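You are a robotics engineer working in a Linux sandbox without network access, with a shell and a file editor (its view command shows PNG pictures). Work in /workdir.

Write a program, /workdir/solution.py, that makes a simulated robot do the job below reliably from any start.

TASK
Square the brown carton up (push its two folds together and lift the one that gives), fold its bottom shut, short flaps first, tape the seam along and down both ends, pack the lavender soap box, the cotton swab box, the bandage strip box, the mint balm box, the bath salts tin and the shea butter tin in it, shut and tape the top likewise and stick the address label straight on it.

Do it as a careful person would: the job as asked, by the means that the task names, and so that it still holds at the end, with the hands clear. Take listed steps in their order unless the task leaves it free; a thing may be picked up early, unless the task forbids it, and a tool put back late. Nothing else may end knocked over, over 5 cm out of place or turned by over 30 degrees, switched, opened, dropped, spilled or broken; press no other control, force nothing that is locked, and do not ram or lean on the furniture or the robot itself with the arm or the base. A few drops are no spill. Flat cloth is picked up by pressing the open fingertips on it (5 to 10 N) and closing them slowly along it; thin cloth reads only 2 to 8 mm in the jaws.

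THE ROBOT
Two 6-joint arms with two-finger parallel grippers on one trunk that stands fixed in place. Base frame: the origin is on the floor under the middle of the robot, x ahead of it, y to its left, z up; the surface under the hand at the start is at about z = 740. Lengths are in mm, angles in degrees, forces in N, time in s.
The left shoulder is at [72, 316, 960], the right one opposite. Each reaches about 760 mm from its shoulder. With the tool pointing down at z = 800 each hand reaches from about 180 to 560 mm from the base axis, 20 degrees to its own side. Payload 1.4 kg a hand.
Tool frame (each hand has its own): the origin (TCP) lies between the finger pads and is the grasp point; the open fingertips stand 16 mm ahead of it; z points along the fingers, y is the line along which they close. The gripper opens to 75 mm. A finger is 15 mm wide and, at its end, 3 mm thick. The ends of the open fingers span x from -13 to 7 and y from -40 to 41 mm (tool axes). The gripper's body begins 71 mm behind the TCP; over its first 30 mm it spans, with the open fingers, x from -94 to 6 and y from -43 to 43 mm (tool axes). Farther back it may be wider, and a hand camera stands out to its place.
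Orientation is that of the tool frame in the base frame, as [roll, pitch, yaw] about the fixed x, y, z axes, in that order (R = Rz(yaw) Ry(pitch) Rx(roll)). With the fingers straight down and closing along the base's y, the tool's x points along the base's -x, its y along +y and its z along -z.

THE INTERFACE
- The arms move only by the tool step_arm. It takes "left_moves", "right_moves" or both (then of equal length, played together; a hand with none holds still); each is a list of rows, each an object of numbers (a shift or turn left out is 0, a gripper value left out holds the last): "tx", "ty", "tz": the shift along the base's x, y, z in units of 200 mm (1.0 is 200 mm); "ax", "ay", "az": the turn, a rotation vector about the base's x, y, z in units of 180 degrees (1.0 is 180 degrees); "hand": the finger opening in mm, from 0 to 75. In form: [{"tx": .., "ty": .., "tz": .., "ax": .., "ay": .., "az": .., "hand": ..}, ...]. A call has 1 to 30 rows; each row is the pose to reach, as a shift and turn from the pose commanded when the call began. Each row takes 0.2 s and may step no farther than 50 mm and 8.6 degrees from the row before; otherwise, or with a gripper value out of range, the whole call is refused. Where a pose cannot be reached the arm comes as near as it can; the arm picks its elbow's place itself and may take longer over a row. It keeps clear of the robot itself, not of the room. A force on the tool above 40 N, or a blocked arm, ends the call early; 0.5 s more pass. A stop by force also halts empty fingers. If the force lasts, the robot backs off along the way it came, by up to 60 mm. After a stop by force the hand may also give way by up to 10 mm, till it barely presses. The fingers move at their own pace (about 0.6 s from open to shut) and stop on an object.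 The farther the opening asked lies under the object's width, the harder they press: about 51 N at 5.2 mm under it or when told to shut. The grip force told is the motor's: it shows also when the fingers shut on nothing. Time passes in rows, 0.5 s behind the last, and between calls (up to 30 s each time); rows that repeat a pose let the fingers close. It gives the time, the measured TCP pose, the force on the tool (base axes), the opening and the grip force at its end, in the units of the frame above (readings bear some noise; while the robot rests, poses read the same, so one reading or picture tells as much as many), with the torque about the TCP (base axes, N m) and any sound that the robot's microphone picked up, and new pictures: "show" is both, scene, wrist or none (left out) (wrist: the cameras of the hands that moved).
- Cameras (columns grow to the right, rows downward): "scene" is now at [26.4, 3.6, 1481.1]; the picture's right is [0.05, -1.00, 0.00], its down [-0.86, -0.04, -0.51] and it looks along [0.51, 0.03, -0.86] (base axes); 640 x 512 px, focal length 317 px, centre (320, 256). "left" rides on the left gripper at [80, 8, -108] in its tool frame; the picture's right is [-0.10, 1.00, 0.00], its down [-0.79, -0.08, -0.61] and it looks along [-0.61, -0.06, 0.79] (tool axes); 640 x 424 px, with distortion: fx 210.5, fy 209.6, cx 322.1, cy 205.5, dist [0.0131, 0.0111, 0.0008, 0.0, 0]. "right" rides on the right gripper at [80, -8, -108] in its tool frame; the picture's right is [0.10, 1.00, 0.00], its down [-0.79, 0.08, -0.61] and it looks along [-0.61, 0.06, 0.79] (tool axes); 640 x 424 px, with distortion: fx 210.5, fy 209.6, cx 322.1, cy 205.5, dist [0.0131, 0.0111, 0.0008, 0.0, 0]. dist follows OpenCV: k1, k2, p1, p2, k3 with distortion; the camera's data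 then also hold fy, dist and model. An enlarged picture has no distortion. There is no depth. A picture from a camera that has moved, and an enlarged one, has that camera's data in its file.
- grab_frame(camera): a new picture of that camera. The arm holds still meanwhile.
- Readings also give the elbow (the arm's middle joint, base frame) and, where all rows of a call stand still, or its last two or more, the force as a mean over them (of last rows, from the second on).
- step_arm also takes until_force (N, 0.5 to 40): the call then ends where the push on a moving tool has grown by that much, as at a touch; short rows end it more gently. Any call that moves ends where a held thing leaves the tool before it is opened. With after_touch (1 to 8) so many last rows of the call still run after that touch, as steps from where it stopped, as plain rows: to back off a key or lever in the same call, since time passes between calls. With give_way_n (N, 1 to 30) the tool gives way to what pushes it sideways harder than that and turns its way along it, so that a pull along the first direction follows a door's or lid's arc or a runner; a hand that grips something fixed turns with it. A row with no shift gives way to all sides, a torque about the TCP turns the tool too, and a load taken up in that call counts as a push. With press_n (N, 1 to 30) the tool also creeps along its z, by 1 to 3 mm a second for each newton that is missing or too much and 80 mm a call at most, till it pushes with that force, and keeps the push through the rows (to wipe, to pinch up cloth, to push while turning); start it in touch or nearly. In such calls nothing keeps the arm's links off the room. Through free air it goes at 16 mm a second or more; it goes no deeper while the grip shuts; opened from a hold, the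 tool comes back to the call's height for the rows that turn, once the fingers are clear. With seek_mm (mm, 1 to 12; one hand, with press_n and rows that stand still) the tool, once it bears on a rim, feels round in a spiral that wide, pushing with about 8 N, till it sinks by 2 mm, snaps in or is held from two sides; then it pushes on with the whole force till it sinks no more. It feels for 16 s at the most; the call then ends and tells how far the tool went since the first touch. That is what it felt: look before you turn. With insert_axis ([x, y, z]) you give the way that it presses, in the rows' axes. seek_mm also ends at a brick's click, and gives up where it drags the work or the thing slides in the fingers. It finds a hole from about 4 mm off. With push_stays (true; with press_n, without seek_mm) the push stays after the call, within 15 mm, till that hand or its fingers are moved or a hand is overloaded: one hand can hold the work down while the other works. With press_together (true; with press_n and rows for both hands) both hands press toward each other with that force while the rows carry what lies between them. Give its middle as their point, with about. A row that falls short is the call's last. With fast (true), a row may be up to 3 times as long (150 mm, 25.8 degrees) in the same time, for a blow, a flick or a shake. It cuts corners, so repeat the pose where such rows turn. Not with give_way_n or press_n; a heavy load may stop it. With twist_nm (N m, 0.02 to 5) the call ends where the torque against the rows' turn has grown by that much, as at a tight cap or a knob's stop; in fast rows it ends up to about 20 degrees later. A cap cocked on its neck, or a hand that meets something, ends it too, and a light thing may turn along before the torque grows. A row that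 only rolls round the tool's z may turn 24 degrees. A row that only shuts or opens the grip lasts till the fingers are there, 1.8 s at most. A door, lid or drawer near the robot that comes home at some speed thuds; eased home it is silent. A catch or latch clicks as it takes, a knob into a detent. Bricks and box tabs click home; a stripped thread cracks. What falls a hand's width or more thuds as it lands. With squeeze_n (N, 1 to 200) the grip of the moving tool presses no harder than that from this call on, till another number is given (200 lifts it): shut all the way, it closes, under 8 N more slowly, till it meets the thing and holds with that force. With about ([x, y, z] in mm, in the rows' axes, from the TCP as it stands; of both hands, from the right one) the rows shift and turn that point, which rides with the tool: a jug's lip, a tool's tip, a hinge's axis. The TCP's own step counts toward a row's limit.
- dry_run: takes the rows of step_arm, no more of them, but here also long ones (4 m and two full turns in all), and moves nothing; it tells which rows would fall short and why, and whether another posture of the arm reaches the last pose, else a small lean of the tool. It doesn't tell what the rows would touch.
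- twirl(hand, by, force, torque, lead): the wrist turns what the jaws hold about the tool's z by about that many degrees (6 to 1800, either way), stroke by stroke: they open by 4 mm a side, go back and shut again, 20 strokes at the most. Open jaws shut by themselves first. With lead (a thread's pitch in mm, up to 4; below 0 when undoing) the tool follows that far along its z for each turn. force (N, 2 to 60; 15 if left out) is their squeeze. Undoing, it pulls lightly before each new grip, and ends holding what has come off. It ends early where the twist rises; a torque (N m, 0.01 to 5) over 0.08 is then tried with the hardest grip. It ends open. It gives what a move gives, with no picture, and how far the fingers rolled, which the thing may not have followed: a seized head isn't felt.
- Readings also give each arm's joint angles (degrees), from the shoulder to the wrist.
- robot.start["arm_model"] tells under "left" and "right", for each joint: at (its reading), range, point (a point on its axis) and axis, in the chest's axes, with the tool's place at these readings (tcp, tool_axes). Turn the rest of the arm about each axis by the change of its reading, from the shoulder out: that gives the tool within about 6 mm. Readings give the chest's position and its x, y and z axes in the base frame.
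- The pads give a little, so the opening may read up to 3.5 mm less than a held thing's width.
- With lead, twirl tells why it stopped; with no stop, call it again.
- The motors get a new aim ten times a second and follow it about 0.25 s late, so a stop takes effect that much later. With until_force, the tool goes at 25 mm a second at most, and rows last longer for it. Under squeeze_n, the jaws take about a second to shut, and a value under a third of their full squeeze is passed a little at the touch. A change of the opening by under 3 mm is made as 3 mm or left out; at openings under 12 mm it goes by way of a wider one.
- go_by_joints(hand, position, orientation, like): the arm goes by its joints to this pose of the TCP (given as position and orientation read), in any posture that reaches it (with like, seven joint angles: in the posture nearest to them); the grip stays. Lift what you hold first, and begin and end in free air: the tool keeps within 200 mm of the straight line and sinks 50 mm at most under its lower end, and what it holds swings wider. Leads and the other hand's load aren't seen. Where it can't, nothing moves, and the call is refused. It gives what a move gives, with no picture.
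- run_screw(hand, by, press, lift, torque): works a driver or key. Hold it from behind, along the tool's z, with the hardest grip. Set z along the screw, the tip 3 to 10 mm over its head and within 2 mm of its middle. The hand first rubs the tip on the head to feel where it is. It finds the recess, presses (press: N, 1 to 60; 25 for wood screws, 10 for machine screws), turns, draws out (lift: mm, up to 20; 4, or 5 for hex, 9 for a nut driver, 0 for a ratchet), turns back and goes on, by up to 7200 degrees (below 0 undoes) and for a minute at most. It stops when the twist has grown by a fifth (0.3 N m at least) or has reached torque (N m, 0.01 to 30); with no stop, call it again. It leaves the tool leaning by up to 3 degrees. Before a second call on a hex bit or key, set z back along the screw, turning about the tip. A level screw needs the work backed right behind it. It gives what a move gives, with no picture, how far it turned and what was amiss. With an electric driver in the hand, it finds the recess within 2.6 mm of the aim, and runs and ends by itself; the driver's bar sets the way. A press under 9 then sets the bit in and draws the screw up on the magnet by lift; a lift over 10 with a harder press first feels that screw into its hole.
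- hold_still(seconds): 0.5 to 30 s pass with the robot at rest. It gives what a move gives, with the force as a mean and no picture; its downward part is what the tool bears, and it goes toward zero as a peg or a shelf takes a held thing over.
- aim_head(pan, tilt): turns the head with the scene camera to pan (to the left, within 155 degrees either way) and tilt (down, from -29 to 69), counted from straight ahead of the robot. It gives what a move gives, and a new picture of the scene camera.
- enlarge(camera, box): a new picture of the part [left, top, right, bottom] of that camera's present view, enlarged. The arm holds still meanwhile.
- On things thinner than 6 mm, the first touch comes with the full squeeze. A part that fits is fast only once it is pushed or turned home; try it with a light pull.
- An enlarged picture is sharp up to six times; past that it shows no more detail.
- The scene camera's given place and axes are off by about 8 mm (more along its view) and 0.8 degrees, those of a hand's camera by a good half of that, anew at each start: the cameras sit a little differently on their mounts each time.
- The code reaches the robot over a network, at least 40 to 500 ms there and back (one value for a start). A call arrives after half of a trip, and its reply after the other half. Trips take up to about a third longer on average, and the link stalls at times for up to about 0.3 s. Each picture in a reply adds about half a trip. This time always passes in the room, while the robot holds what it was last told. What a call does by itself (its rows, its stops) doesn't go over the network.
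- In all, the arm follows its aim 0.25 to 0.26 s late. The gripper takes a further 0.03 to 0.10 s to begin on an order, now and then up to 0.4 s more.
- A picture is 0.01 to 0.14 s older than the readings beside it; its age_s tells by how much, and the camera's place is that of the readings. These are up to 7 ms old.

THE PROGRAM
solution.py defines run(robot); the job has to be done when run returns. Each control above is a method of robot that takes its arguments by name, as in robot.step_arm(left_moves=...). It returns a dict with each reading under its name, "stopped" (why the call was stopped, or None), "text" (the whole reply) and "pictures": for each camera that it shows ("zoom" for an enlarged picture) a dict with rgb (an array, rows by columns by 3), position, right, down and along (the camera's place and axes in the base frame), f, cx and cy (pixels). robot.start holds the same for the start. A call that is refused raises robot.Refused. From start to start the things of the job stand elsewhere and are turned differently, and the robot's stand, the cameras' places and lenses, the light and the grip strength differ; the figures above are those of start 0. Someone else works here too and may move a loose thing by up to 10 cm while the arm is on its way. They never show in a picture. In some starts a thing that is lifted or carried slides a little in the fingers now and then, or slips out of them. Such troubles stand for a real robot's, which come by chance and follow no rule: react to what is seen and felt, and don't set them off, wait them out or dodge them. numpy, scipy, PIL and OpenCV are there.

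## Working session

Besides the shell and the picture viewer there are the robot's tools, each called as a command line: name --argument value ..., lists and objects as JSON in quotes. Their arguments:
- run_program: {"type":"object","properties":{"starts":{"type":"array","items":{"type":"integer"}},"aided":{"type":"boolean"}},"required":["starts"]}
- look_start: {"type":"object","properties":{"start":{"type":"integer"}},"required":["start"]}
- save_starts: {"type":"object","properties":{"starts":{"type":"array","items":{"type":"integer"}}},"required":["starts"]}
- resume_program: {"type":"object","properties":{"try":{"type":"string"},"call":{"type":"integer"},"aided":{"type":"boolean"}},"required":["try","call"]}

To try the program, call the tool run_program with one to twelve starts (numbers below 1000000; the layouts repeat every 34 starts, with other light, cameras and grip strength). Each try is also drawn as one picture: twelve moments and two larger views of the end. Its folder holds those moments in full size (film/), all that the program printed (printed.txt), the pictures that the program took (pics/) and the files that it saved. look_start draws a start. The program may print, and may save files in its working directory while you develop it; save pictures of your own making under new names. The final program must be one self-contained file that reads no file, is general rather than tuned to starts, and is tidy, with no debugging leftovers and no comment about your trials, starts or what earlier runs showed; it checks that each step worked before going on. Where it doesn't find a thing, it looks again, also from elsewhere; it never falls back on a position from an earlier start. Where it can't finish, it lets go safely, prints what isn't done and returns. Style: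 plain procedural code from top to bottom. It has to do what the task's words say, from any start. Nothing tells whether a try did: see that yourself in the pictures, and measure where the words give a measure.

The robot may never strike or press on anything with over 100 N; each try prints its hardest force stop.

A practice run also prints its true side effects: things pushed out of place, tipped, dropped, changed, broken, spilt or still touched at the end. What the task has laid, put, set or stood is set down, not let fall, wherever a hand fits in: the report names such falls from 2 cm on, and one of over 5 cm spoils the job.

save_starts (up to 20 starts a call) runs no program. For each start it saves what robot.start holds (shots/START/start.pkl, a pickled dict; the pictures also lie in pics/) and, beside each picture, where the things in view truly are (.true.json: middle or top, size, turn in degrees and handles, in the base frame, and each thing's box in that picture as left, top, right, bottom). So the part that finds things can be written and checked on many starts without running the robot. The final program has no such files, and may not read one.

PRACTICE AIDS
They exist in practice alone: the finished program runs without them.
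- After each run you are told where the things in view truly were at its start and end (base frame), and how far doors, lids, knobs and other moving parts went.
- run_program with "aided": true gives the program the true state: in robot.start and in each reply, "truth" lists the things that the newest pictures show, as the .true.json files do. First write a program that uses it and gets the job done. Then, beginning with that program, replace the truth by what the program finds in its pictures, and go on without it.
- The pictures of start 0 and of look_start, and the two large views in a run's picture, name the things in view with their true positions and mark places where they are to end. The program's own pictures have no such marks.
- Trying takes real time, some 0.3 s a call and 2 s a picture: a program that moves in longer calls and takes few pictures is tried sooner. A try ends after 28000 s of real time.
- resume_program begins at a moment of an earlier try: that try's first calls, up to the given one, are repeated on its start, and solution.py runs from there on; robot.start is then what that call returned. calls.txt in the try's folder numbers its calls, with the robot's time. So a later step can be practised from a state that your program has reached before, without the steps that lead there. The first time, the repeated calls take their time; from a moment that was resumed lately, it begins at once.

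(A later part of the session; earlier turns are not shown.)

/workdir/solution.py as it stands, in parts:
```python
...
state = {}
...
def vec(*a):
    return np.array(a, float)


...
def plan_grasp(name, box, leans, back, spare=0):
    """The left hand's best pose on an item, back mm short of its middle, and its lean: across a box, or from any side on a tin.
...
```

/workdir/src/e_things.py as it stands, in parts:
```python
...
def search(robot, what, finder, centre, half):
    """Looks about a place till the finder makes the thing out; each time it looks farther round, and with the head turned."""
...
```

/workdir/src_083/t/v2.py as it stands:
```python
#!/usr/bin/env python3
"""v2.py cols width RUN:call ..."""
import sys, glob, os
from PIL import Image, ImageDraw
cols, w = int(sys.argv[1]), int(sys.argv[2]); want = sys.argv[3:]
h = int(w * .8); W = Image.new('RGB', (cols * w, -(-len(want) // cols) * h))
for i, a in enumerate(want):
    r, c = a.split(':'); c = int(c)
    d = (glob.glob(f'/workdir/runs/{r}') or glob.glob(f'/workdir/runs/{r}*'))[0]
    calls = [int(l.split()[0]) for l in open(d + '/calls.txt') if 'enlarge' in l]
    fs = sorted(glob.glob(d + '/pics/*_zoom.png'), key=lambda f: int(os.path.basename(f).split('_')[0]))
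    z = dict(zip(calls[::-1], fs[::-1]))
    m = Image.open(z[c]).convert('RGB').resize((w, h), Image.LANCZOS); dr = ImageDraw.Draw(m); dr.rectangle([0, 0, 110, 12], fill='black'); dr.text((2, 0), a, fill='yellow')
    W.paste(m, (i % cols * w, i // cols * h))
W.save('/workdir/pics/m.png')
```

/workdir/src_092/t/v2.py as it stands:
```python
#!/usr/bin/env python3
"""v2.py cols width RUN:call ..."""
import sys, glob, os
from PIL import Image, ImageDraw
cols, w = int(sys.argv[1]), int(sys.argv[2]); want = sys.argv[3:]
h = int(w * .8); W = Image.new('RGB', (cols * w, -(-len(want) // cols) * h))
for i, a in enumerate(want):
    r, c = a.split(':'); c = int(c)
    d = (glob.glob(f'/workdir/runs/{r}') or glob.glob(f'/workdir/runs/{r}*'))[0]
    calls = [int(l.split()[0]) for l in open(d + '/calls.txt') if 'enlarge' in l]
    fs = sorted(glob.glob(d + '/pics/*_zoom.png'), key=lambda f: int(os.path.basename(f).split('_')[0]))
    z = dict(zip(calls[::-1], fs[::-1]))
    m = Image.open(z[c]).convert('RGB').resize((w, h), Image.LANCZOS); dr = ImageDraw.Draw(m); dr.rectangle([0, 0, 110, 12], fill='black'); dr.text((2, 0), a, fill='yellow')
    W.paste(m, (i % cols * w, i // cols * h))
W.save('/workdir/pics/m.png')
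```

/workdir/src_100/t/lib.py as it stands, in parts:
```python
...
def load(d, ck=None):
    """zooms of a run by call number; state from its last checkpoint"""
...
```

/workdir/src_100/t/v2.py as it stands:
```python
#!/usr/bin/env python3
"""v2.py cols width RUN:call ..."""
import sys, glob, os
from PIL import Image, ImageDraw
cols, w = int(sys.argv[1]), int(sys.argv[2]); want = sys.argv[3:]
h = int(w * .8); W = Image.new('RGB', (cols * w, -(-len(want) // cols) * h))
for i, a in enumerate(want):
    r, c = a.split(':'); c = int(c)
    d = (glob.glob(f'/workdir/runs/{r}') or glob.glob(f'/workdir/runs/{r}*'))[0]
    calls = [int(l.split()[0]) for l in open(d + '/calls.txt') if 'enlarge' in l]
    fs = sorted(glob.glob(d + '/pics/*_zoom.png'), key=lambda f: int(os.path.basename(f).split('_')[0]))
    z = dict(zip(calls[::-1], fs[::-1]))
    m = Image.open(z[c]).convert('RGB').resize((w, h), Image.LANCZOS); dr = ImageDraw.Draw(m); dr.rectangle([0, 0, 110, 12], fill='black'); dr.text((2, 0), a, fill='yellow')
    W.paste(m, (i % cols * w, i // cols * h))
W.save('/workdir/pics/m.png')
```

```bash
cd /workdir; python3 - <<'E'
import glob,re,pickle,numpy as np
for f in sorted(glob.glob('runs/*/log.txt')):
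    L=open(f).read().splitlines()
    for i,l in enumerate(L):
        if 'left the tool' in l and '!!' in l:
            c=int(l.split()[0][1:])
            prev=[x for x in L[:i] if re.search(r'packing [a-z]+ [a-z]+ (box|tin)|lifting|handle',x)]
            what=prev[-1] if prev else ''
            name=next((n for n in ('lavender soap box','cotton swab box','bandage strip box','mint balm box','bath salts tin','shea butter tin') if n in what),'red tape gun')
            try:
                T=pickle.load(open(f.replace('log.txt','truth.pkl'),'rb'))
                b=[T[k][name] for k in sorted(T) if k<c and name in T[k]][-1]; a=[T[k][name] for k in sorted(T) if k>c and name in T[k]][0]
                s=f"{b['centre']} -> {a['centre']} tilt {a['tilt']}"
            except Exception as e: s='?'
            print(f.split('/')[1], c, name[:10], 'thud'*l.count('thud'), s)
E
sed -n 1,58p src/e_things.py; cat src/i_turn.py | sed -n 1,61p
```

```text
079_start1 166 red tape g  [401.0, -344.0, 778.0] -> [348.0, -340.0, 778.0] tilt 0
079_start9 243 red tape g  [526.0, -20.0, 1070.0] -> [406.0, 29.0, 952.0] tilt 173
081_start9 10 red tape g  ?
083_start9 337 cotton swa thud [590.0, 468.0, 764.0] -> [519.0, 246.0, 755.0] tilt 0
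087_start1 334 mint balm   [582.0, 444.0, 766.0] -> [585.0, 429.0, 782.0] tilt 33
087_start28 280 cotton swa thud [455.0, 229.0, 764.0] -> [455.0, 226.0, 764.0] tilt 0
100_start126 299 lavender s thud [456.0, 446.0, 763.0] -> [417.0, 260.0, 754.0] tilt 0
100_start126 411 shea butte  [604.0, 314.0, 766.0] -> [604.0, 314.0, 766.0] tilt 0
100_start126 555 red tape g  [321.0, -369.0, 778.0] -> [308.0, -360.0, 778.0] tilt 0
106_start150 304 lavender s  [537.0, 267.0, 763.0] -> [532.0, 266.0, 763.0] tilt 0
106_start150 377 lavender s  [508.0, 276.0, 763.0] -> [501.0, 274.0, 763.0] tilt 0
106_start150 439 shea butte thud [462.0, 450.0, 766.0] -> [458.0, 399.0, 766.0] tilt 0
106_start150 662 red tape g thud ?
106_start153 296 lavender s  [358.0, 386.0, 763.0] -> [355.0, 384.0, 763.0] tilt 0
107_start163 344 mint balm  thud [491.0, 399.0, 766.0] -> [492.0, 398.0, 766.0] tilt 0
107_start163 384 shea butte thudthud [507.0, 477.0, 766.0] -> [518.0, 837.0, 17.0] tilt 0
107_start167 336 mint balm   [529.0, 420.0, 766.0] -> [526.0, 418.0, 766.0] tilt 0
107_start167 349 mint balm   [526.0, 418.0, 766.0] -> [528.0, 406.0, 766.0] tilt 0
107_start167 374 bath salts  [630.0, 328.0, 773.0] -> [710.0, 304.0, 767.0] tilt 104
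# ---------------------------------------------------------------- finding things

BOARD, FEEDER_TOP, GUN_LEVEL = TABLE + 9, TABLE + 84, TABLE + 38
LABEL = (114, 76)
# Each item: its size, its range of hues, and the saturation that it has at least.
ITEMS = {'lavender soap box': ((75, 50, 28), (245, 328), 0.18), 'cotton swab box': ((75, 50, 30), (172, 225), 0.24),
         'bandage strip box': ((70, 45, 26), (15, 43), 0.72), 'mint balm box': ((70, 40, 34), (105, 165), 0.42),
         'bath salts tin': ((46, 46, 48), (-35, 18), 0.3), 'shea butter tin': ((50, 50, 34), (42, 72), 0.6)}
LENGTH, WIDTH, FLAP = 224, 154, 76
BOTTOM_UP, UPRIGHT = 172, 98
# The carton's shapes. Lying: its size along u, along v and upward. Standing: the height of the upper flaps' hinges,
# and the angles of the short and the long flaps.
LYING = {'flat': (382, 248, 8), 'tube': (222, 248, 158), 'one end shut': (222, 174, 158)}
OPEN, CREASED, FOLDED, SHUT = (0, 0), (70, 0), (90, 51), (90, 90)
# How clearly the edges of each shape show in a picture.
CLEAR = {'flat': 0.48, 'tube': 0.65, 'one end shut': 0.62, OPEN: 0.62, CREASED: 0.6, FOLDED: 0.52, SHUT: 0.58}
# How far out of square, in mm, the springy tube may stand before its flaps brace it.
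SHEARS = {(BOTTOM_UP, OPEN): (0, 8, 16, 24, 32), (BOTTOM_UP, CREASED): (0, 8, 16, 24)}


def search(robot, what, finder, centre, half):
    """Looks about a place till the finder makes the thing out; each time it looks farther round, and with the head turned."""
    for pan, more in ((None, 0), (None, 100), (12, 160), (-12, 160)):
        if pan is not None:
            look_wide(robot, pan, 60)
        found = finder(look(robot, centre, half + more), more)
        if pan is not None:
            look_wide(robot)
        if found is not None:
            return found
    raise Trouble(f'{what} is not to be seen')


def colour_share(view, points, hues, saturation):
    """For each point, how well it has the given colour, from 0 to 1."""
    h, s, _ = hsv(colours(view, points))
    return ((h - hues[0]) % 360 < hues[1] - hues[0]) * np.clip(s / saturation, 0, 1) ** 3


def colour_spots(view, centre, half, hues, saturation):
    """The three places about a centre where a colour stands out most."""
    grid = patch(centre, 0, 2 * half, 2 * half)
    share = colour_share(view, grid, hues, saturation)
    spots = cv2.GaussianBlur(share, (0, 0), 7) - cv2.GaussianBlur(share, (0, 0), 25)
    peaks = (spots == cv2.dilate(spots, np.ones((21, 21)))) & (spots > 0.03)
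    return grid[peaks][np.argsort(-spots[peaks])[:3]]


def is_round(size):
    return size[0] == size[1]


def solid(view, box, size, floor):
    """The edges of a box or tin that the camera can see, those of its top first."""
    eye, rise = (view['eye'] - level(box[0], 0)) @ rot(Z, box[1]), size[2] * Z
    foot = np.array(circle(size[0] / 2, floor) if is_round(size) else rectangle(*size[:2], floor))
    if size[0] == size[2] != size[1]:
        side = np.sign(eye[1])
# ---------------------------------------------------------------- turning the carton upright

def tip_over(robot):
    """Both hands squeeze the end walls and tip the carton away from the robot onto its side."""
    def between_hands(x):
        place = vec(x, np.interp(label[1], [-500, -400, -315], [-68, 15, 80]), TABLE)
        return place, bearing(place - 60 * X) - 90

    def squeeze(hand, t, off, lift=0, push=0):
        middle, yaw = partway(*ends, t)
        (u, v), inward = frame(yaw), SIDE[hand] * frame(yaw)[0]
        R = tool_axes(cs(77)[0] * rot(u, -20 - 90 * t) @ v + cs(77)[1] * inward, inward)
        place = middle + (np.dot(cs(90 * t), (134, 131)) + lift) * Z - (110 + off) * inward
        return pushing(hand, place - 6 * R[:, 0], R, push * inward)
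    label = state['label'][0]
    bring_to(robot, between_hands(closing_place()[0][0]))
    box, goal = state['carton'], between_hands(min(435, label[0] - 12))
    ends = (spot(box, 0, -52), box[1]), (spot(goal, 0, 47), goal[1])
    move_both(robot, squeeze, [(0, 40, 130), (0, 25)], grips={'left': 40, 'right': 40}, rest=1)
    move_both(robot, squeeze, [(0, 6), (0, 3, 0, 8)], mm=6, rest=2)
    hands('squeezed'); see('squeezed')  # dbg
    move_both(robot, squeeze, [(t, 3, 16, 8) for t in np.linspace(0, 1, 13)], mm=12, deg=4)
    move_both(robot, squeeze, [(1, 3, -3, 8)], mm=5, rest=2)
    state['carton'] = goal
    hands('down'); see('down')  # dbg
    move_both(robot, squeeze, [(1, 6, -3), (1, 14), (0.8, 22)], mm=8, deg=4)
    move_both(robot, squeeze, [(0.5, 35, 10), (0.2, 45, 60)])
    park(robot)


def packing_place():
    """Near the things to pack, and broadside to the left shoulder."""
    label = state['label'][0]
    place = vec(max(350, label[0] - 130), label[1] + 465, TABLE)
    return place, bearing(place - arm_base('left', AS_READ)[0]) - 90


def carry(robot, goal, mm=15, deg=5):
    """Slides the open carton along the table, a hand on each short flap."""
    def hold(hand, t, above):
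        now = partway(box, goal, t)
        return spot(now, -110 * SIDE[hand], 0, state['shape'][0] + FLAP - 4 + above), slant(22, now[1] + 90)
    for _ in range(3):
        box = state['carton']
        if close_to(box, goal, mm, deg):
            return
        move_both(robot, hold, [(0, 80), (0, 40)], grips={'left': 50, 'right': 50})
        move_both(robot, hold, [(0, -18)], mm=12, rest=1)
        move_both(robot, hold, [(0, -18)], grips={'left': 0, 'right': 0}, squeeze_n=20, rest=7)
        move_both(robot, hold, [(t, -15) for t in np.linspace(0, 1, 6)], mm=10, deg=3, rest=2)
        hands('carried')  # dbg
        move_both(robot, hold, [(1, -18)], grips={'left': 40, 'right': 40}, rest=4)
        move_both(robot, hold, [(1, 70)], mm=20)
        park(robot)
        state['carton'] = goal
        find_carton(robot)
        say('goal', *goal)  # dbg
    if not close_to(state['carton'], goal, 2 * mm, 2 * deg):
        raise Trouble('the open carton does not slide')
```

```bash
cd /workdir; python3 src/t/v2.py 2 560 107_start167:381 107_start167:390; cat src/t/lib.py; cat > /tmp/g.py <<'E'
import sys,pickle; sys.path.insert(0,'/workdir')
import os; os.chdir('/tmp')
from solution import *
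state.update(pickle.load(open('/workdir/runs/107_start167/ck7.pkl','rb')))
state['carton']=vec(470,-29,740),-68
state['items']={'shea butter tin':state['items']['shea butter tin']}
for place in ((710,304),(680,304),(650,400),(700,150),(600,150),(740,304)):
  out=[]
  for yaw in range(0,180,15):
    box=vec(*place,740),yaw,(46,48,46); state['items']['bath salts tin']=box
    g=plan_grasp('bath salts tin',box,(0,15,30,42,50,56),6)
    out.append(g and g[1])
  print(place,out)
E
python3 /tmp/g.py
```

```text
import glob, pickle, json, sys, time, os
for f in sorted(glob.glob('/workdir/src/[a-x]_*.py')): exec(open(f).read())
exec(open('/workdir/src/y_dbg.py').read())
from PIL import Image
def load(d, ck=None):
    """zooms of a run by call number; state from its last checkpoint"""
    d = (glob.glob(f'/workdir/runs/{d}') or glob.glob(f'/workdir/runs/{d}*'))[0]
    cks = sorted(glob.glob(d + '/ck*.pkl'), key=lambda f: int(f.split('ck')[-1][:-4]))
    if cks: state.update(pickle.load(open(cks[-1] if ck is None else f'{d}/ck{ck}.pkl', 'rb')))
    else:
        s = open(d + '/solution.py').read(); state.update(pickle.loads(base64.b64decode(eval(s.split("DBG['resume'] = ")[1].split('\n')[0]))))
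    calls = [int(l.split()[0]) for l in open(d + '/calls.txt') if 'enlarge' in l]
    fs = sorted(glob.glob(d + '/pics/*_zoom.png'), key=lambda f: int(os.path.basename(f).split('_')[0]))
    log = pickle.load(open(d + '/truth.pkl', 'rb'))
    return dict(zip(calls[::-1], fs[::-1])), log
def view_of(f):
    p = {k: np.array(v) if isinstance(v, list) else v for k, v in json.load(open(f[:-3] + 'json')).items()}
    return corrected({**p, 'rgb': np.array(Image.open(f).convert('RGB'))}, state['camera_error'])
def draw(im, view, edges, place, yaw, col=(0, 255, 0)):
    for e in edges: cv2.line(im, *[tuple(map(int, project(view, level(place, 0) + rot(Z, yaw) @ vec(*q)))) for q in e], col, 1)
def sheet(ims, cols=3, w=620):
    ims = [cv2.resize(m, (w, int(w * .8)), interpolation=cv2.INTER_AREA) for m in ims]
    ims += [ims[0] * 0] * (-len(ims) % cols)
    Image.fromarray(np.vstack([np.hstack(ims[i:i + cols]) for i in range(0, len(ims), cols)])).save('/workdir/pics/m.png')
(710, 304) [50, 50, 56, 56, None, None, None, None, None, None, 56, 50]
(680, 304) [42, 42, 42, 56, 56, None, None, None, None, 42, 50, 42]
(650, 400) [42, None, None, None, None, None, None, None, None, 56, 42, 42]
(700, 150) [50, 56, 56, None, None, None, None, None, 56, 56, 50, 50]
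(600, 150) [30, 30, None, None, None, None, 30, 42, 30, 30, 30, 30]
(740, 304) [56, 56, 56, None, None, None, None, None, None, None, 56, 56]
```

View /workdir/pics/m.png

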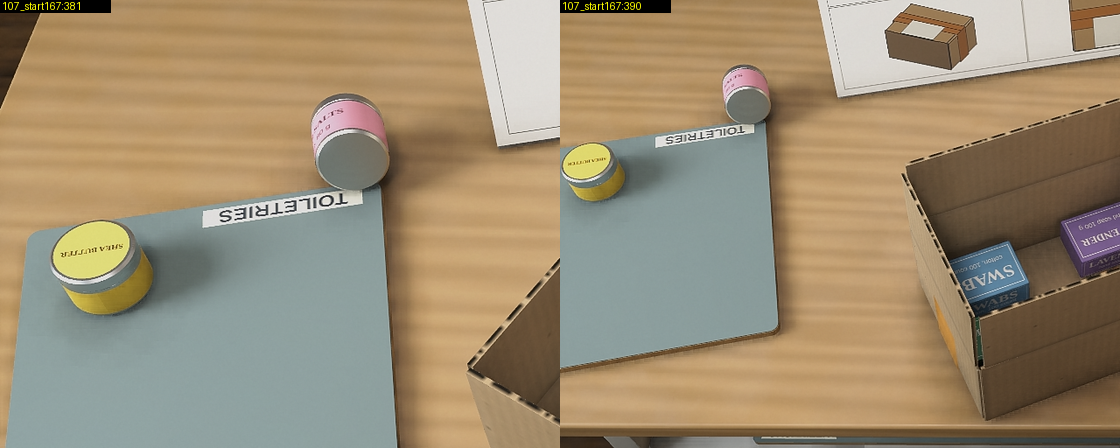

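```bash
cd /workdir; grep -h "  inside " runs/*/log.txt | awk -F'[][]' '{print $2}' | python3 -c "
import sys,numpy as np
a=np.array([[float(x) for x in l.split()] for l in sys.stdin if len(l.split())==6])
np.set_printoptions(linewidth=200,suppress=True,precision=0)
print(len(a)); print(np.sort(a,0)[:14].T); print(np.median(a,0))"; grep -H -B1 -A1 "  inside " runs/08[5-9]*/log.txt runs/09*/log.txt runs/10*/log.txt | grep -v "inside mint" | grep "  inside" | cut -c1-150
```

```text
45
[[ 0.  0.  0.  0.  0.  0.  0.  0. 49. 61. 62. 62. 64. 64.]
 [ 0.  0.  0.  0.  0.  0.  0.  0.  0.  0. 49. 51. 57. 58.]
 [22. 34. 51. 55. 55. 56. 57. 57. 58. 60. 62. 62. 62. 63.]
 [ 0.  0.  0.  0.  0.  0.  0.  0.  0.  0. 32. 34. 36. 40.]
 [ 0.  0.  1.  6.  7. 17. 81. 90. 92. 92. 93. 94. 94. 94.]
 [ 0.  0.  0.  0.  0.  1.  2.  2.  3.  3.  4. 35. 38. 40.]]
[84. 79. 68. 49. 95. 76.]
runs/085_start9/log.txt:#373   inside bandage strip box 0.59
runs/085_start9/log.txt:#418   inside bath salts tin 0.17
runs/086_start1/log.txt:#308   inside lavender soap box [0 0 63 0 95 2] [0 0 27.4 0 0 0]
runs/086_start1/log.txt:#342   inside lavender soap box [0 0 63 0 95 3] [0 0 26.6 0 0 0]
runs/107_start163/log.txt:#403   inside shea butter tin [96 93 72 79 90 35] [0 0 0 0 0 0]
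```

```bash
cd /workdir; wc -l src/*.py solution.py; cat src/j_pack.py
```

```text
   196 src/a_kin.py
   140 src/b_motion.py
   114 src/c_vision.py
   106 src/d_calib.py
   179 src/e_things.py
   115 src/f_square.py
   126 src/g_shut.py
   192 src/h_tape.py
    61 src/i_turn.py
   252 src/j_pack.py
   113 src/k_label.py
    26 src/mk.py
   147 src/y_dbg.py
   137 src/z_run.py
  1878 solution.py
  3782 total
# ---------------------------------------------------------------- packing

FLOOR, RIM = TABLE + 8, TABLE + UPRIGHT + FLAP
# Each slot: toward which end it lies (0: in the middle), and whether in the far row. They are filled in this order.
SLOTS = {'box': [(1, True), (-1, True), (1, False), (-1, False)], 'tin': [(0, True), (0, False)]}


def hand_points(target, opening):
    """Points on the outline of the fingers, the gripper's body and its camera."""
    fingers = [(x, s * (opening / 2 + thick), z) for z, back, thick in ((16, -5, 3), (1, -18, 6), (-14, -32, 8), (-40, -62, 17), (-55, -94, 25))
               for x in np.linspace(back, 6, 4) for s in (-1, 1)]
    body = [(x, y, z) for x in (-94, -44, 6) for y in (-43, 0, 43) for z in (-71, -101)]
    camera = [(x, y, z) for x in (68, 92) for y in (-19, 19) for z in (-97, -119)]
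    motor = [(x, y, z) for x, y in ((-73, 0), (-13, 0), (-43, 30), (-43, -30)) for z in (-130, -166, -196)]
    return target[0] + np.array(fingers + body + camera + motor) @ target[1].T


def outside(points, box):
    """How far some points stay from a box or a round thing, which is a place, a yaw and a size."""
    off = np.abs((points - spot(box, height=box[2][2] / 2)) @ rot(Z, box[1]))
    if is_round(box[2]):
        off[..., 0] = np.hypot(off[..., 0], off[..., 1])
    return (off - vec(*box[2]) / 2).max(-1).min()


def clearance(points, name):
    """How far some points stay from the table, the board, the open carton and all items still to pack but the named one."""
    boxes = [state['board'], (*state['carton'], (LENGTH, WIDTH, RIM - TABLE))] + [box for other, box in state['items'].items() if other != name]
    return min(points[:, 2].min() - TABLE, *[outside(points, box) for box in boxes])


def outline(box):
    return patch(spot(box, height=20), box[1], *box[2][:2], 5).reshape(-1, 3)


def hold_height(box):
    return max(box[2][2] - 12, 25)


def opening_for(box):
    return min(box[2][1] + 22, 75)


def room_for(name, target):
    """How far the left hand stays from its joints' limits, and its open fingers from all else, as it comes down on an item."""
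    room, opening = min(margin('left', up(target, h)) for h in (0, 60)), opening_for(state['items'][name])
    return room, min(clearance(hand_points(up(target, h), opening), name) for h in (0, 20, 40, 60)) if room > 2 else 0


def plan_grasp(name, box, leans, back, spare=0):
    """The left hand's best pose on an item, back mm short of its middle, and its lean: across a box, or from any side on a tin.
    None if all are out of reach."""
    best = -np.inf, None
    for yaw, lean, tilt in product(range(0, 360, 20) if is_round(box[2]) else (box[1], box[1] + 180), leans, (0, -6, 6, -12, 12)):
        place = spot((box[0], yaw), -back, 0, hold_height(box) + abs(tilt) / 3 + max(0, lean - 50) / 1.5)
        target = place, rot(frame(yaw)[0], tilt) @ slant(lean, yaw)
        room, free = room_for(name, target)
        merit = min(room, 12) / 2 + min(free, 8) - abs(tilt) - abs(lean - leans[0]) / 2
        if room > 2 + spare and free > 2.5 + spare and merit > best[0]:
            best = merit, (target, lean)
    return best[1]


def packing_grasp(name, box, spare=0):
    """A grasp with which the hand also fits into the carton."""
    return plan_grasp(name, box, *(((0, -7, 7, 14), 0) if name.endswith('tin') else ((35, 28, 42, 50), 10)), spare)


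def holds_item():
    return 'taken from' in state and abs(gap('left') - state['items'][state['item']][2][1]) < 9


def carry_item(robot, way, **options):
    lead(robot, 8, left=way, rest=1, **options)
    if not holds_item():
        raise Mishap(f'the {state["item"]} is not in the fingers')


def take_item(robot, name, target, height):
    """Grips an item, after a last look whether it is still there, and lifts it to a height."""
    box, state['item'] = state['items'][name], name
    move(robot, left=[(level(target[0], RIM + 70), target[1]), up(target, 60)], grips={'left': opening_for(box)}, rest=1)
    seen, score = item_fit(look(robot, spot(box, height=20), 110), name, box, 16, 12)
    noted(name, *seen[:2], score)  # dbg
    if score < 0.42 or not close_to(seen, box, 5, 7):
        doubt(box, 'the ' + name)
    lead(robot, left=target, mm=12, rest=1)
    grip(robot, 'left', 0, squeeze_n=12)
    hands('gripped', ['left'])  # dbg
    state['taken from'] = target
    carry_item(robot, up(target, 60), mm=12)
    dropping(robot, 0)  # dbg
    carry_item(robot, (level(target[0], height), target[1]), mm=25)


def lower_item(robot, way, feeling):
    """Takes an item down a way. Feeling: something may lie beneath, so the last part goes in steps till the item is borne."""
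    last = [between(a, b, t) for a, b in zip(way[-4:], way[-3:]) for t in (0.25, 0.5, 0.75, 1)] if feeling else []
    try:
        carry_item(robot, way[:-3] if feeling else way, mm=10, deg=4)
        for target in last:
            move(robot, left=target, mm=10, deg=4, rest=1)
            hands('  step', ['left'])  # dbg
            if pose('left')[0][2] > target[0][2] + 6:
                break
    except Mishap:
        if not holds_item() or pose('left')[0][2] > way[-1][0][2] + 40:
            raise


def set_down(robot, way, feeling=False):
    """Carries an item to the start of a way and down it, lets go and comes back up."""
    dropping(robot, 1, way)  # dbg
    carry_item(robot, way[0], mm=25, deg=6)
    try:
        dropping(robot, 2, way)  # dbg
        lower_item(robot, way, feeling)
        hands('down', ['left']); see('down', pose('left')[0], half=180)  # dbg
        del state['taken from']
        grip(robot, 'left', gap('left') + 10)
    finally:
        start = up(pose('left'), 22)
        move(robot, left=[start] + [target for target in way[::-1] if target[0][2] > start[0][2]], mm=14, deg=5)
    park(robot, 'left')


def way_in(item, slot, lean):
    """The left hand's poses from above the open carton down to a slot, its heel and its camera passing the rim one by one."""
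    (end, far), (length, width, _) = slot, item[2]
    box, low = state['carton'], FLOOR + hold_height(item) + 6
    yaw = box[1] + (180 if end < 0 else 0)

    def at(along, across, z, tilt):
        R = rot(frame(box[1])[0], tilt) @ slant(np.clip(lean, 35, 40) if end else np.clip(lean, -3, 3), yaw)
        return level(spot(box, (end or 1) * along, across), max(z, low)), R
    across, tilt = (70 - max(width, 40) / 2, 20) if far else (-18, 2)
    if end:
        last = 95 - max(length, 70) / 2
        inner = 46 if (0, far) in state['slots']['tin'] else last
        way = [(38, 0, RIM + 60, 0), (38, 0, RIM + 18, 0), (57, 0, RIM - 14, 0), (57, 0, RIM - 40, 0), (inner, 0.15 * across, RIM - 75, 0.2 * tilt),
               (inner, 0.85 * across, low + 38, 0.8 * tilt), (max(inner, 50), across, low + 14, tilt), (last, across, low + tilt / 5, tilt)]
    else:
        way = [(-6, 0, RIM + 65, 0), (-6, 0, RIM - 60, 0), (2, 0.25 * across, RIM - 84, 0.3 * tilt),
               (2, 0.9 * across, low + 42, 0.9 * tilt), (-3, across, low + 20, tilt), (-4, across, low + tilt / 5, tilt)]
    return [at(*w) for w in way]


def count_packed(name):
    del state['items'][name], state['slots'][name[-3:]][0]


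def put_in(robot, name):
    """Packs an item. False if the hand cannot take it in a way that also fits into the carton."""
    grasp = packing_grasp(name, state['items'][name])
    if grasp is None:
        return False
    say('packing', name, grasp[1], bearing(-grasp[0][1][:, 0]))  # dbg
    way = way_in(state['items'][name], state['slots'][name[-3:]][0], grasp[1])
    take_item(robot, name, grasp[0], way[0][0][2])
    set_down(robot, way, state['jumbled'])
    count_packed(name)
    return True


def lift_near(robot, name):
    """Lifts an item to a free place where it can be taken for packing. False if there is no such way."""
    box = state['items'][name]
    grasp = plan_grasp(name, box, (0, 15, 30, 42, 50, 56), 6 if name.endswith('tin') else box[2][0] / 3.6)
    for turn, place in product((0, 30, -30, 60, -60, 90, -90), state['places']) if grasp else ():
        goal = place, box[1] + turn, box[2]
        there = place + rot(Z, turn) @ (grasp[0][0] - box[0]), rot(Z, turn) @ grasp[0][1]
        if clearance(outline(goal), name) > 10 and min(room_for(name, there)) > 4 and packing_grasp(name, goal, 3):
            say('lifting', name, grasp[1], place, turn)  # dbg
            take_item(robot, name, grasp[0], there[0][2] + 80)
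            set_down(robot, [up(there, h) for h in (80, 30, 2)])
            state['items'][name] = goal
            return True
    return False


def draw_near(robot, name):
    """The fingertips reach over an item's far edge, or else onto its top, and draw it to a free place where it can be taken.
    False if there is no such way."""
    box = start, yaw, (length, width, height) = state['items'][name]
    outward = bearing(start - arm_base('left', AS_READ)[0])
    for place in sorted(state['places'], key=lambda place: norm(place - start)) if start[2] == BOARD else ():
        way = np.linspace(start, place, 6)
        if (norm(place - start) < 25 or clearance(np.vstack([outline((p, *box[1:])) for p in way[1:]]), name) < 5
                or not packing_grasp(name, (place, *box[1:]), 3)):
            continue
        along = unit(place - start)
        edge = length / 2 if is_round(box[2]) else 0.5 / np.max(np.abs(along @ rot(Z, yaw))[:2] / vec(length, width))
        for reach, lean, roll in product((edge + 3, 0), (30, 38, 45, 50, 56, 62), (0, 60, -60, 90, -90)):
            R, opening, path = slant(lean, outward) @ rot(Z, roll), 0 if roll else 26, way + height * Z - reach * along
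            poses = [tip_pose(p, R) for p in (path[0] + 30 * Z, *path)]
            if all(margin('left', p) > 2.5 and clearance(hand_points(p, opening), name) > 5 for p in poses):
                say('drawing', name, lean, roll, place)  # dbg
                state['item'] = name
                move(robot, left=[up(poses[0], 150), poses[0]], grips={'left': opening})
                move(robot, left=[poses[1], pushing('left', path[0], R, -4 * Z)], mm=7, rest=1)
                hands('on', ['left']); see('on', start, 130)  # dbg
                move(robot, left=[pushing('left', p, R, 3 * along - 3 * Z) for p in path], mm=8, rest=1)
                hands('drawn', ['left']); see('drawn', start, 130)  # dbg
                move(robot, left=[up(pose('left'), h) for h in (0, 50)], mm=12)
                park(robot, 'left')
                return True
    return False


def lies_inside(robot, name):
    """Whether the left hand's camera sees a spot of an item's colour on the floor of the carton."""
    box, R = state['carton'], slant(-8, state['carton'][1])
    move(robot, left=(level(spot(box, -65), RIM + 150) - R @ vec(80, 8, -108), R), grips={'left': 75}, rest=2)
    view = hand_view(robot, 'left')
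    share = colour_share(view, patch(level(box[0], FLOOR + 30), box[1], 200, 130), *ITEMS[name][1:])
    park(robot, 'left')
    shares = [colour_share(view, patch(level(box[0], FLOOR + 30), box[1], 200, 130), *ITEMS[n][1:]) for n in ITEMS]  # dbg
    say('  inside', name, 100 * np.array([cv2.GaussianBlur(s, (0, 0), 5).max() - np.median(s) for s in shares]).round(2), 100 * np.median(shares, (1, 2)))  # dbg
    return cv2.GaussianBlur(share, (0, 0), 5).max() - np.median(share) > 0.2


def find_again(robot, name):
    """Looks for the item that was handled last: where it should be, then with the carton out of the way, and in the carton."""
    place, middle = state['items'][name][0], (state['items'][name][0] + state['carton'][0]) / 2
    box = item_in(look(robot, level(place, BOARD + 30), 170), name, place, 130, True)
    if box is None or box[2] != ITEMS[name][0]:
        carry(robot, closing_place())
        box = item_in(look(robot, level(middle, BOARD + 30), 260), name, middle, 220, True)
    if box is None and not lies_inside(robot, name):
        box = find_item(robot, name, middle, 220, True)
    if box is None or outside(box[0], (*state['carton'], (LENGTH, WIDTH, FLAP))) < 0:
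        count_packed(name)
        state['jumbled'] = True
    elif outside(box[0], state['board']) > 0:
        view = look(robot, box[0], 110)
        state['items'][name] = item_fit(view, name, (sighted(view, project(view, box[0]), TABLE), *box[1:]), 6, 5)[0]
    else:
        state['items'][name] = box


def pack_next(robot):
    """Packs an item or brings one into reach; the boxes go first, as far as they can.
    The carton makes way for an item that lies off the board or too close to it."""
    strays = [name for name, box in state['items'].items() if box[0][2] < BOARD]
    for place, ways in ((packing_place(), (put_in, lift_near, draw_near)), (closing_place(), (lift_near, draw_near)))[bool(strays):]:
        carry(robot, place)
        for kind, way in product(SLOTS, ways):
            if any(way(robot, name) for name in strays or list(state['items']) if name.endswith(kind)):
                return
    raise Trouble('the hand does not reach the ' + ', the '.join(strays or state['items']))
```

```bash
cd /workdir; cat src/z_run.py; cat src/mk.py
```

```text
# ---------------------------------------------------------------- the job

def let_go(robot):
    """Puts back what a hand still carries, opens the fingers a little and parks both hands."""
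    for _ in range(3):
        try:
            if holds_item():
                set_down(robot, [up(state['taken from'], h) for h in (RIM + 30 - BOARD, 60, 2)])
            for hand in ('left',) if holds_gun() else SIDE:
                p, R = pose(hand)
                move(robot, **{hand: (p, R)}, mm=12, rest=3, grips={hand: gap(hand) + 12})
                move(robot, **{hand: (p - 30 * R[:, 2], R)}, mm=12)
            park(robot, *('left',) if holds_gun() else SIDE)
            if holds_gun():
                lay_gun(robot)
            break
        except (Mishap, robot.Refused) as mishap:
            print(f'While letting go: {mishap}.')
    for key in ('flipped', 'taken from'):
        state.pop(key, None)


def attempt(robot, action, *details):
    """Whether an action has gone through without a mishap; after one, the hands are clear again."""
    try:
        action(robot, *details)
        return True
    except Mishap as mishap:
        print(f'Mishap: {mishap}.')
        say('MISHAP', mishap)  # dbg
        let_go(robot)
        return False


def reshape(robot, shape, action, *details):
    """Repeats an action on the carton till it shows the new shape."""
    for _ in range(5):
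        before = state['shape']
        smooth = attempt(robot, action, *details)
        find_carton(robot, before, shape, mm=50 if smooth else 120, deg=16 if smooth else 32)
        say(creases())  # dbg
        if state['shape'] == shape:
            return
    raise Trouble('the carton does not take its shape')


def survey(robot):
    look_wide(robot)
    label = find_label(robot, vec(500, -410), 140)
    state['label'] = label = find_label(robot, label[0], 20)
    state['gun'] = find_gun(robot, label[0] + vec(-120, 109, 0), 0)
    items = state['items'] = {name: find_item(robot, name, label[0] + vec(10, 805, 0), 220) for name in ITEMS}
    state['board'] = level(np.mean([box[0] for box in items.values()], 0), TABLE), items['cotton swab box'][1], (220, 260, BOARD - TABLE)
    state['carton'] = level(label[0] + vec(-20, 400, 0), TABLE), -90
    find_carton(robot, 'flat', mm=130, deg=28)


def square_up(robot):
    reshape(robot, 'tube', open_tube)


def stand_bottom_up(robot):
    reshape(robot, (BOTTOM_UP, OPEN), stand_up, closing_place())
    carry(robot, closing_place(), 25, 8)


def fold_shut(robot):
    height = state['shape'][0]
    reshape(robot, (height, CREASED), crease_short_flaps)
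    reshape(robot, (height, FOLDED), fold_long_flaps)


def tape(robot):
    height = state['shape'][0]
    for _ in range(6):
        attempt(robot, tape_once)
        find_carton(robot, (height, FOLDED), (height, SHUT))
        if state['shape'] == (height, SHUT) and tape_shows(robot):
            return
    raise Trouble('the tape does not hold')


def turn_upright(robot):
    place, yaw = packing_place()
    reshape(robot, 'one end shut', tip_over)
    reshape(robot, (UPRIGHT, OPEN), stand_up, (place, max(yaw, -120)))
    carry(robot, packing_place())


def pack(robot):
    items = state['items'] = {name: find_item(robot, name, state['board'][0], 170) for name in ITEMS}
    places = [a[0] + t * (b[0] - a[0]) for a, b in permutations(items.values(), 2) for t in (0, 1 / 3)]
    state['places'] = sorted(np.unique(places, axis=0), key=lambda place: norm(place - arm_base('left', AS_READ)[0]))
    state.update(slots={kind: list(slots) for kind, slots in SLOTS.items()}, jumbled=False, item=None)
    for _ in range(24):
        attempt(robot, pack_next)
        find_carton(robot, mm=30, deg=10)
        if state['item'] in items:
            attempt(robot, find_again, state['item'])
        inside()  # dbg
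        if not items:
            lies_inside(robot, 'mint balm box')  # dbg
            return
    raise Trouble('the ' + ', the '.join(items) + ' could not be packed')


def put_gun_back(robot):
    if not any(attempt(robot, shift_gun, state['gun home'], 20, 12) for _ in range(4)):
        raise Trouble('the tape gun does not stay in the hand')


def label_carton(robot):
    if not any(attempt(robot, stick_label) for _ in range(3)):
        raise Trouble('the label does not stay in the hand')


JOB = (('calibrating', calibrate), ('finding the things', survey), ('squaring the carton up', square_up),
       ('standing it bottom up', stand_bottom_up), ('folding the bottom shut', fold_shut), ('taping the bottom', tape),
       ('turning it upright', turn_upright), ('packing', pack), ('bringing it back', lambda robot: carry(robot, closing_place())),
       ('folding the top shut', fold_shut), ('taping the top', tape), ('putting the tape gun back', put_gun_back),
       ('sticking the label on', label_carton))


def run(robot):
    robot = harness(robot)  # dbg
    begin(robot)
    for number, (name, step) in enumerate(JOB):
        if skipped(number, name): continue  # dbg
        try:
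            step(robot)
        except (Trouble, robot.Refused) as trouble:
            let_go(robot)
            print(f'Stopped at {name}: {trouble}. Not done: {", ".join(name for name, _ in JOB[number:])}.')
            say('STOPPED', trouble)  # dbg
            break
    else: skipped(len(JOB), 'end')  # dbg
    finished()  # dbg
#!/usr/bin/env python3
"""mk.py final | mk.py [last=N] [quiet] [from=RUN_DIR:STAGE] [extra.py]"""
import sys, glob, base64, pickle, re, py_compile, os
os.chdir('/workdir/src')
args = sys.argv[1:]
parts = sorted(f for f in glob.glob('[a-x]_*.py'))
text = ''.join(open(f).read() for f in parts)
main = open('z_run.py').read()
if 'final' in args:
    text = ''.join(l for l in (text + main).splitlines(True) if not l.rstrip().endswith('# dbg'))
    text = text.rstrip() + '\n'
else:
    text += open('y_dbg.py').read() + main
    for a in args:
        if a.startswith('last='): text += f"\nDBG['last'] = {int(a[5:])}\n"
        elif a == 'quiet': text += "\nDBG['quiet'] = True\n"
        elif a.startswith('from='):
            d, i = a[5:].split(':')
            d = (glob.glob(f'/workdir/runs/{d}') or glob.glob(f'/workdir/runs/{d}*'))[0]
            raw = open(f'{d}/ck{i}.pkl', 'rb').read()
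            text += f"\nDBG['resume'] = {base64.b64encode(raw)!r}\n"
            print('resume', os.path.basename(d), 'call', pickle.loads(raw)['_call'])
        else: text += '\n' + open(a).read()
open('/workdir/solution.py', 'w').write(text)
py_compile.compile('/workdir/solution.py', doraise=True)
os.system('python3 -m pyflakes /workdir/solution.py 2>/dev/null')
```

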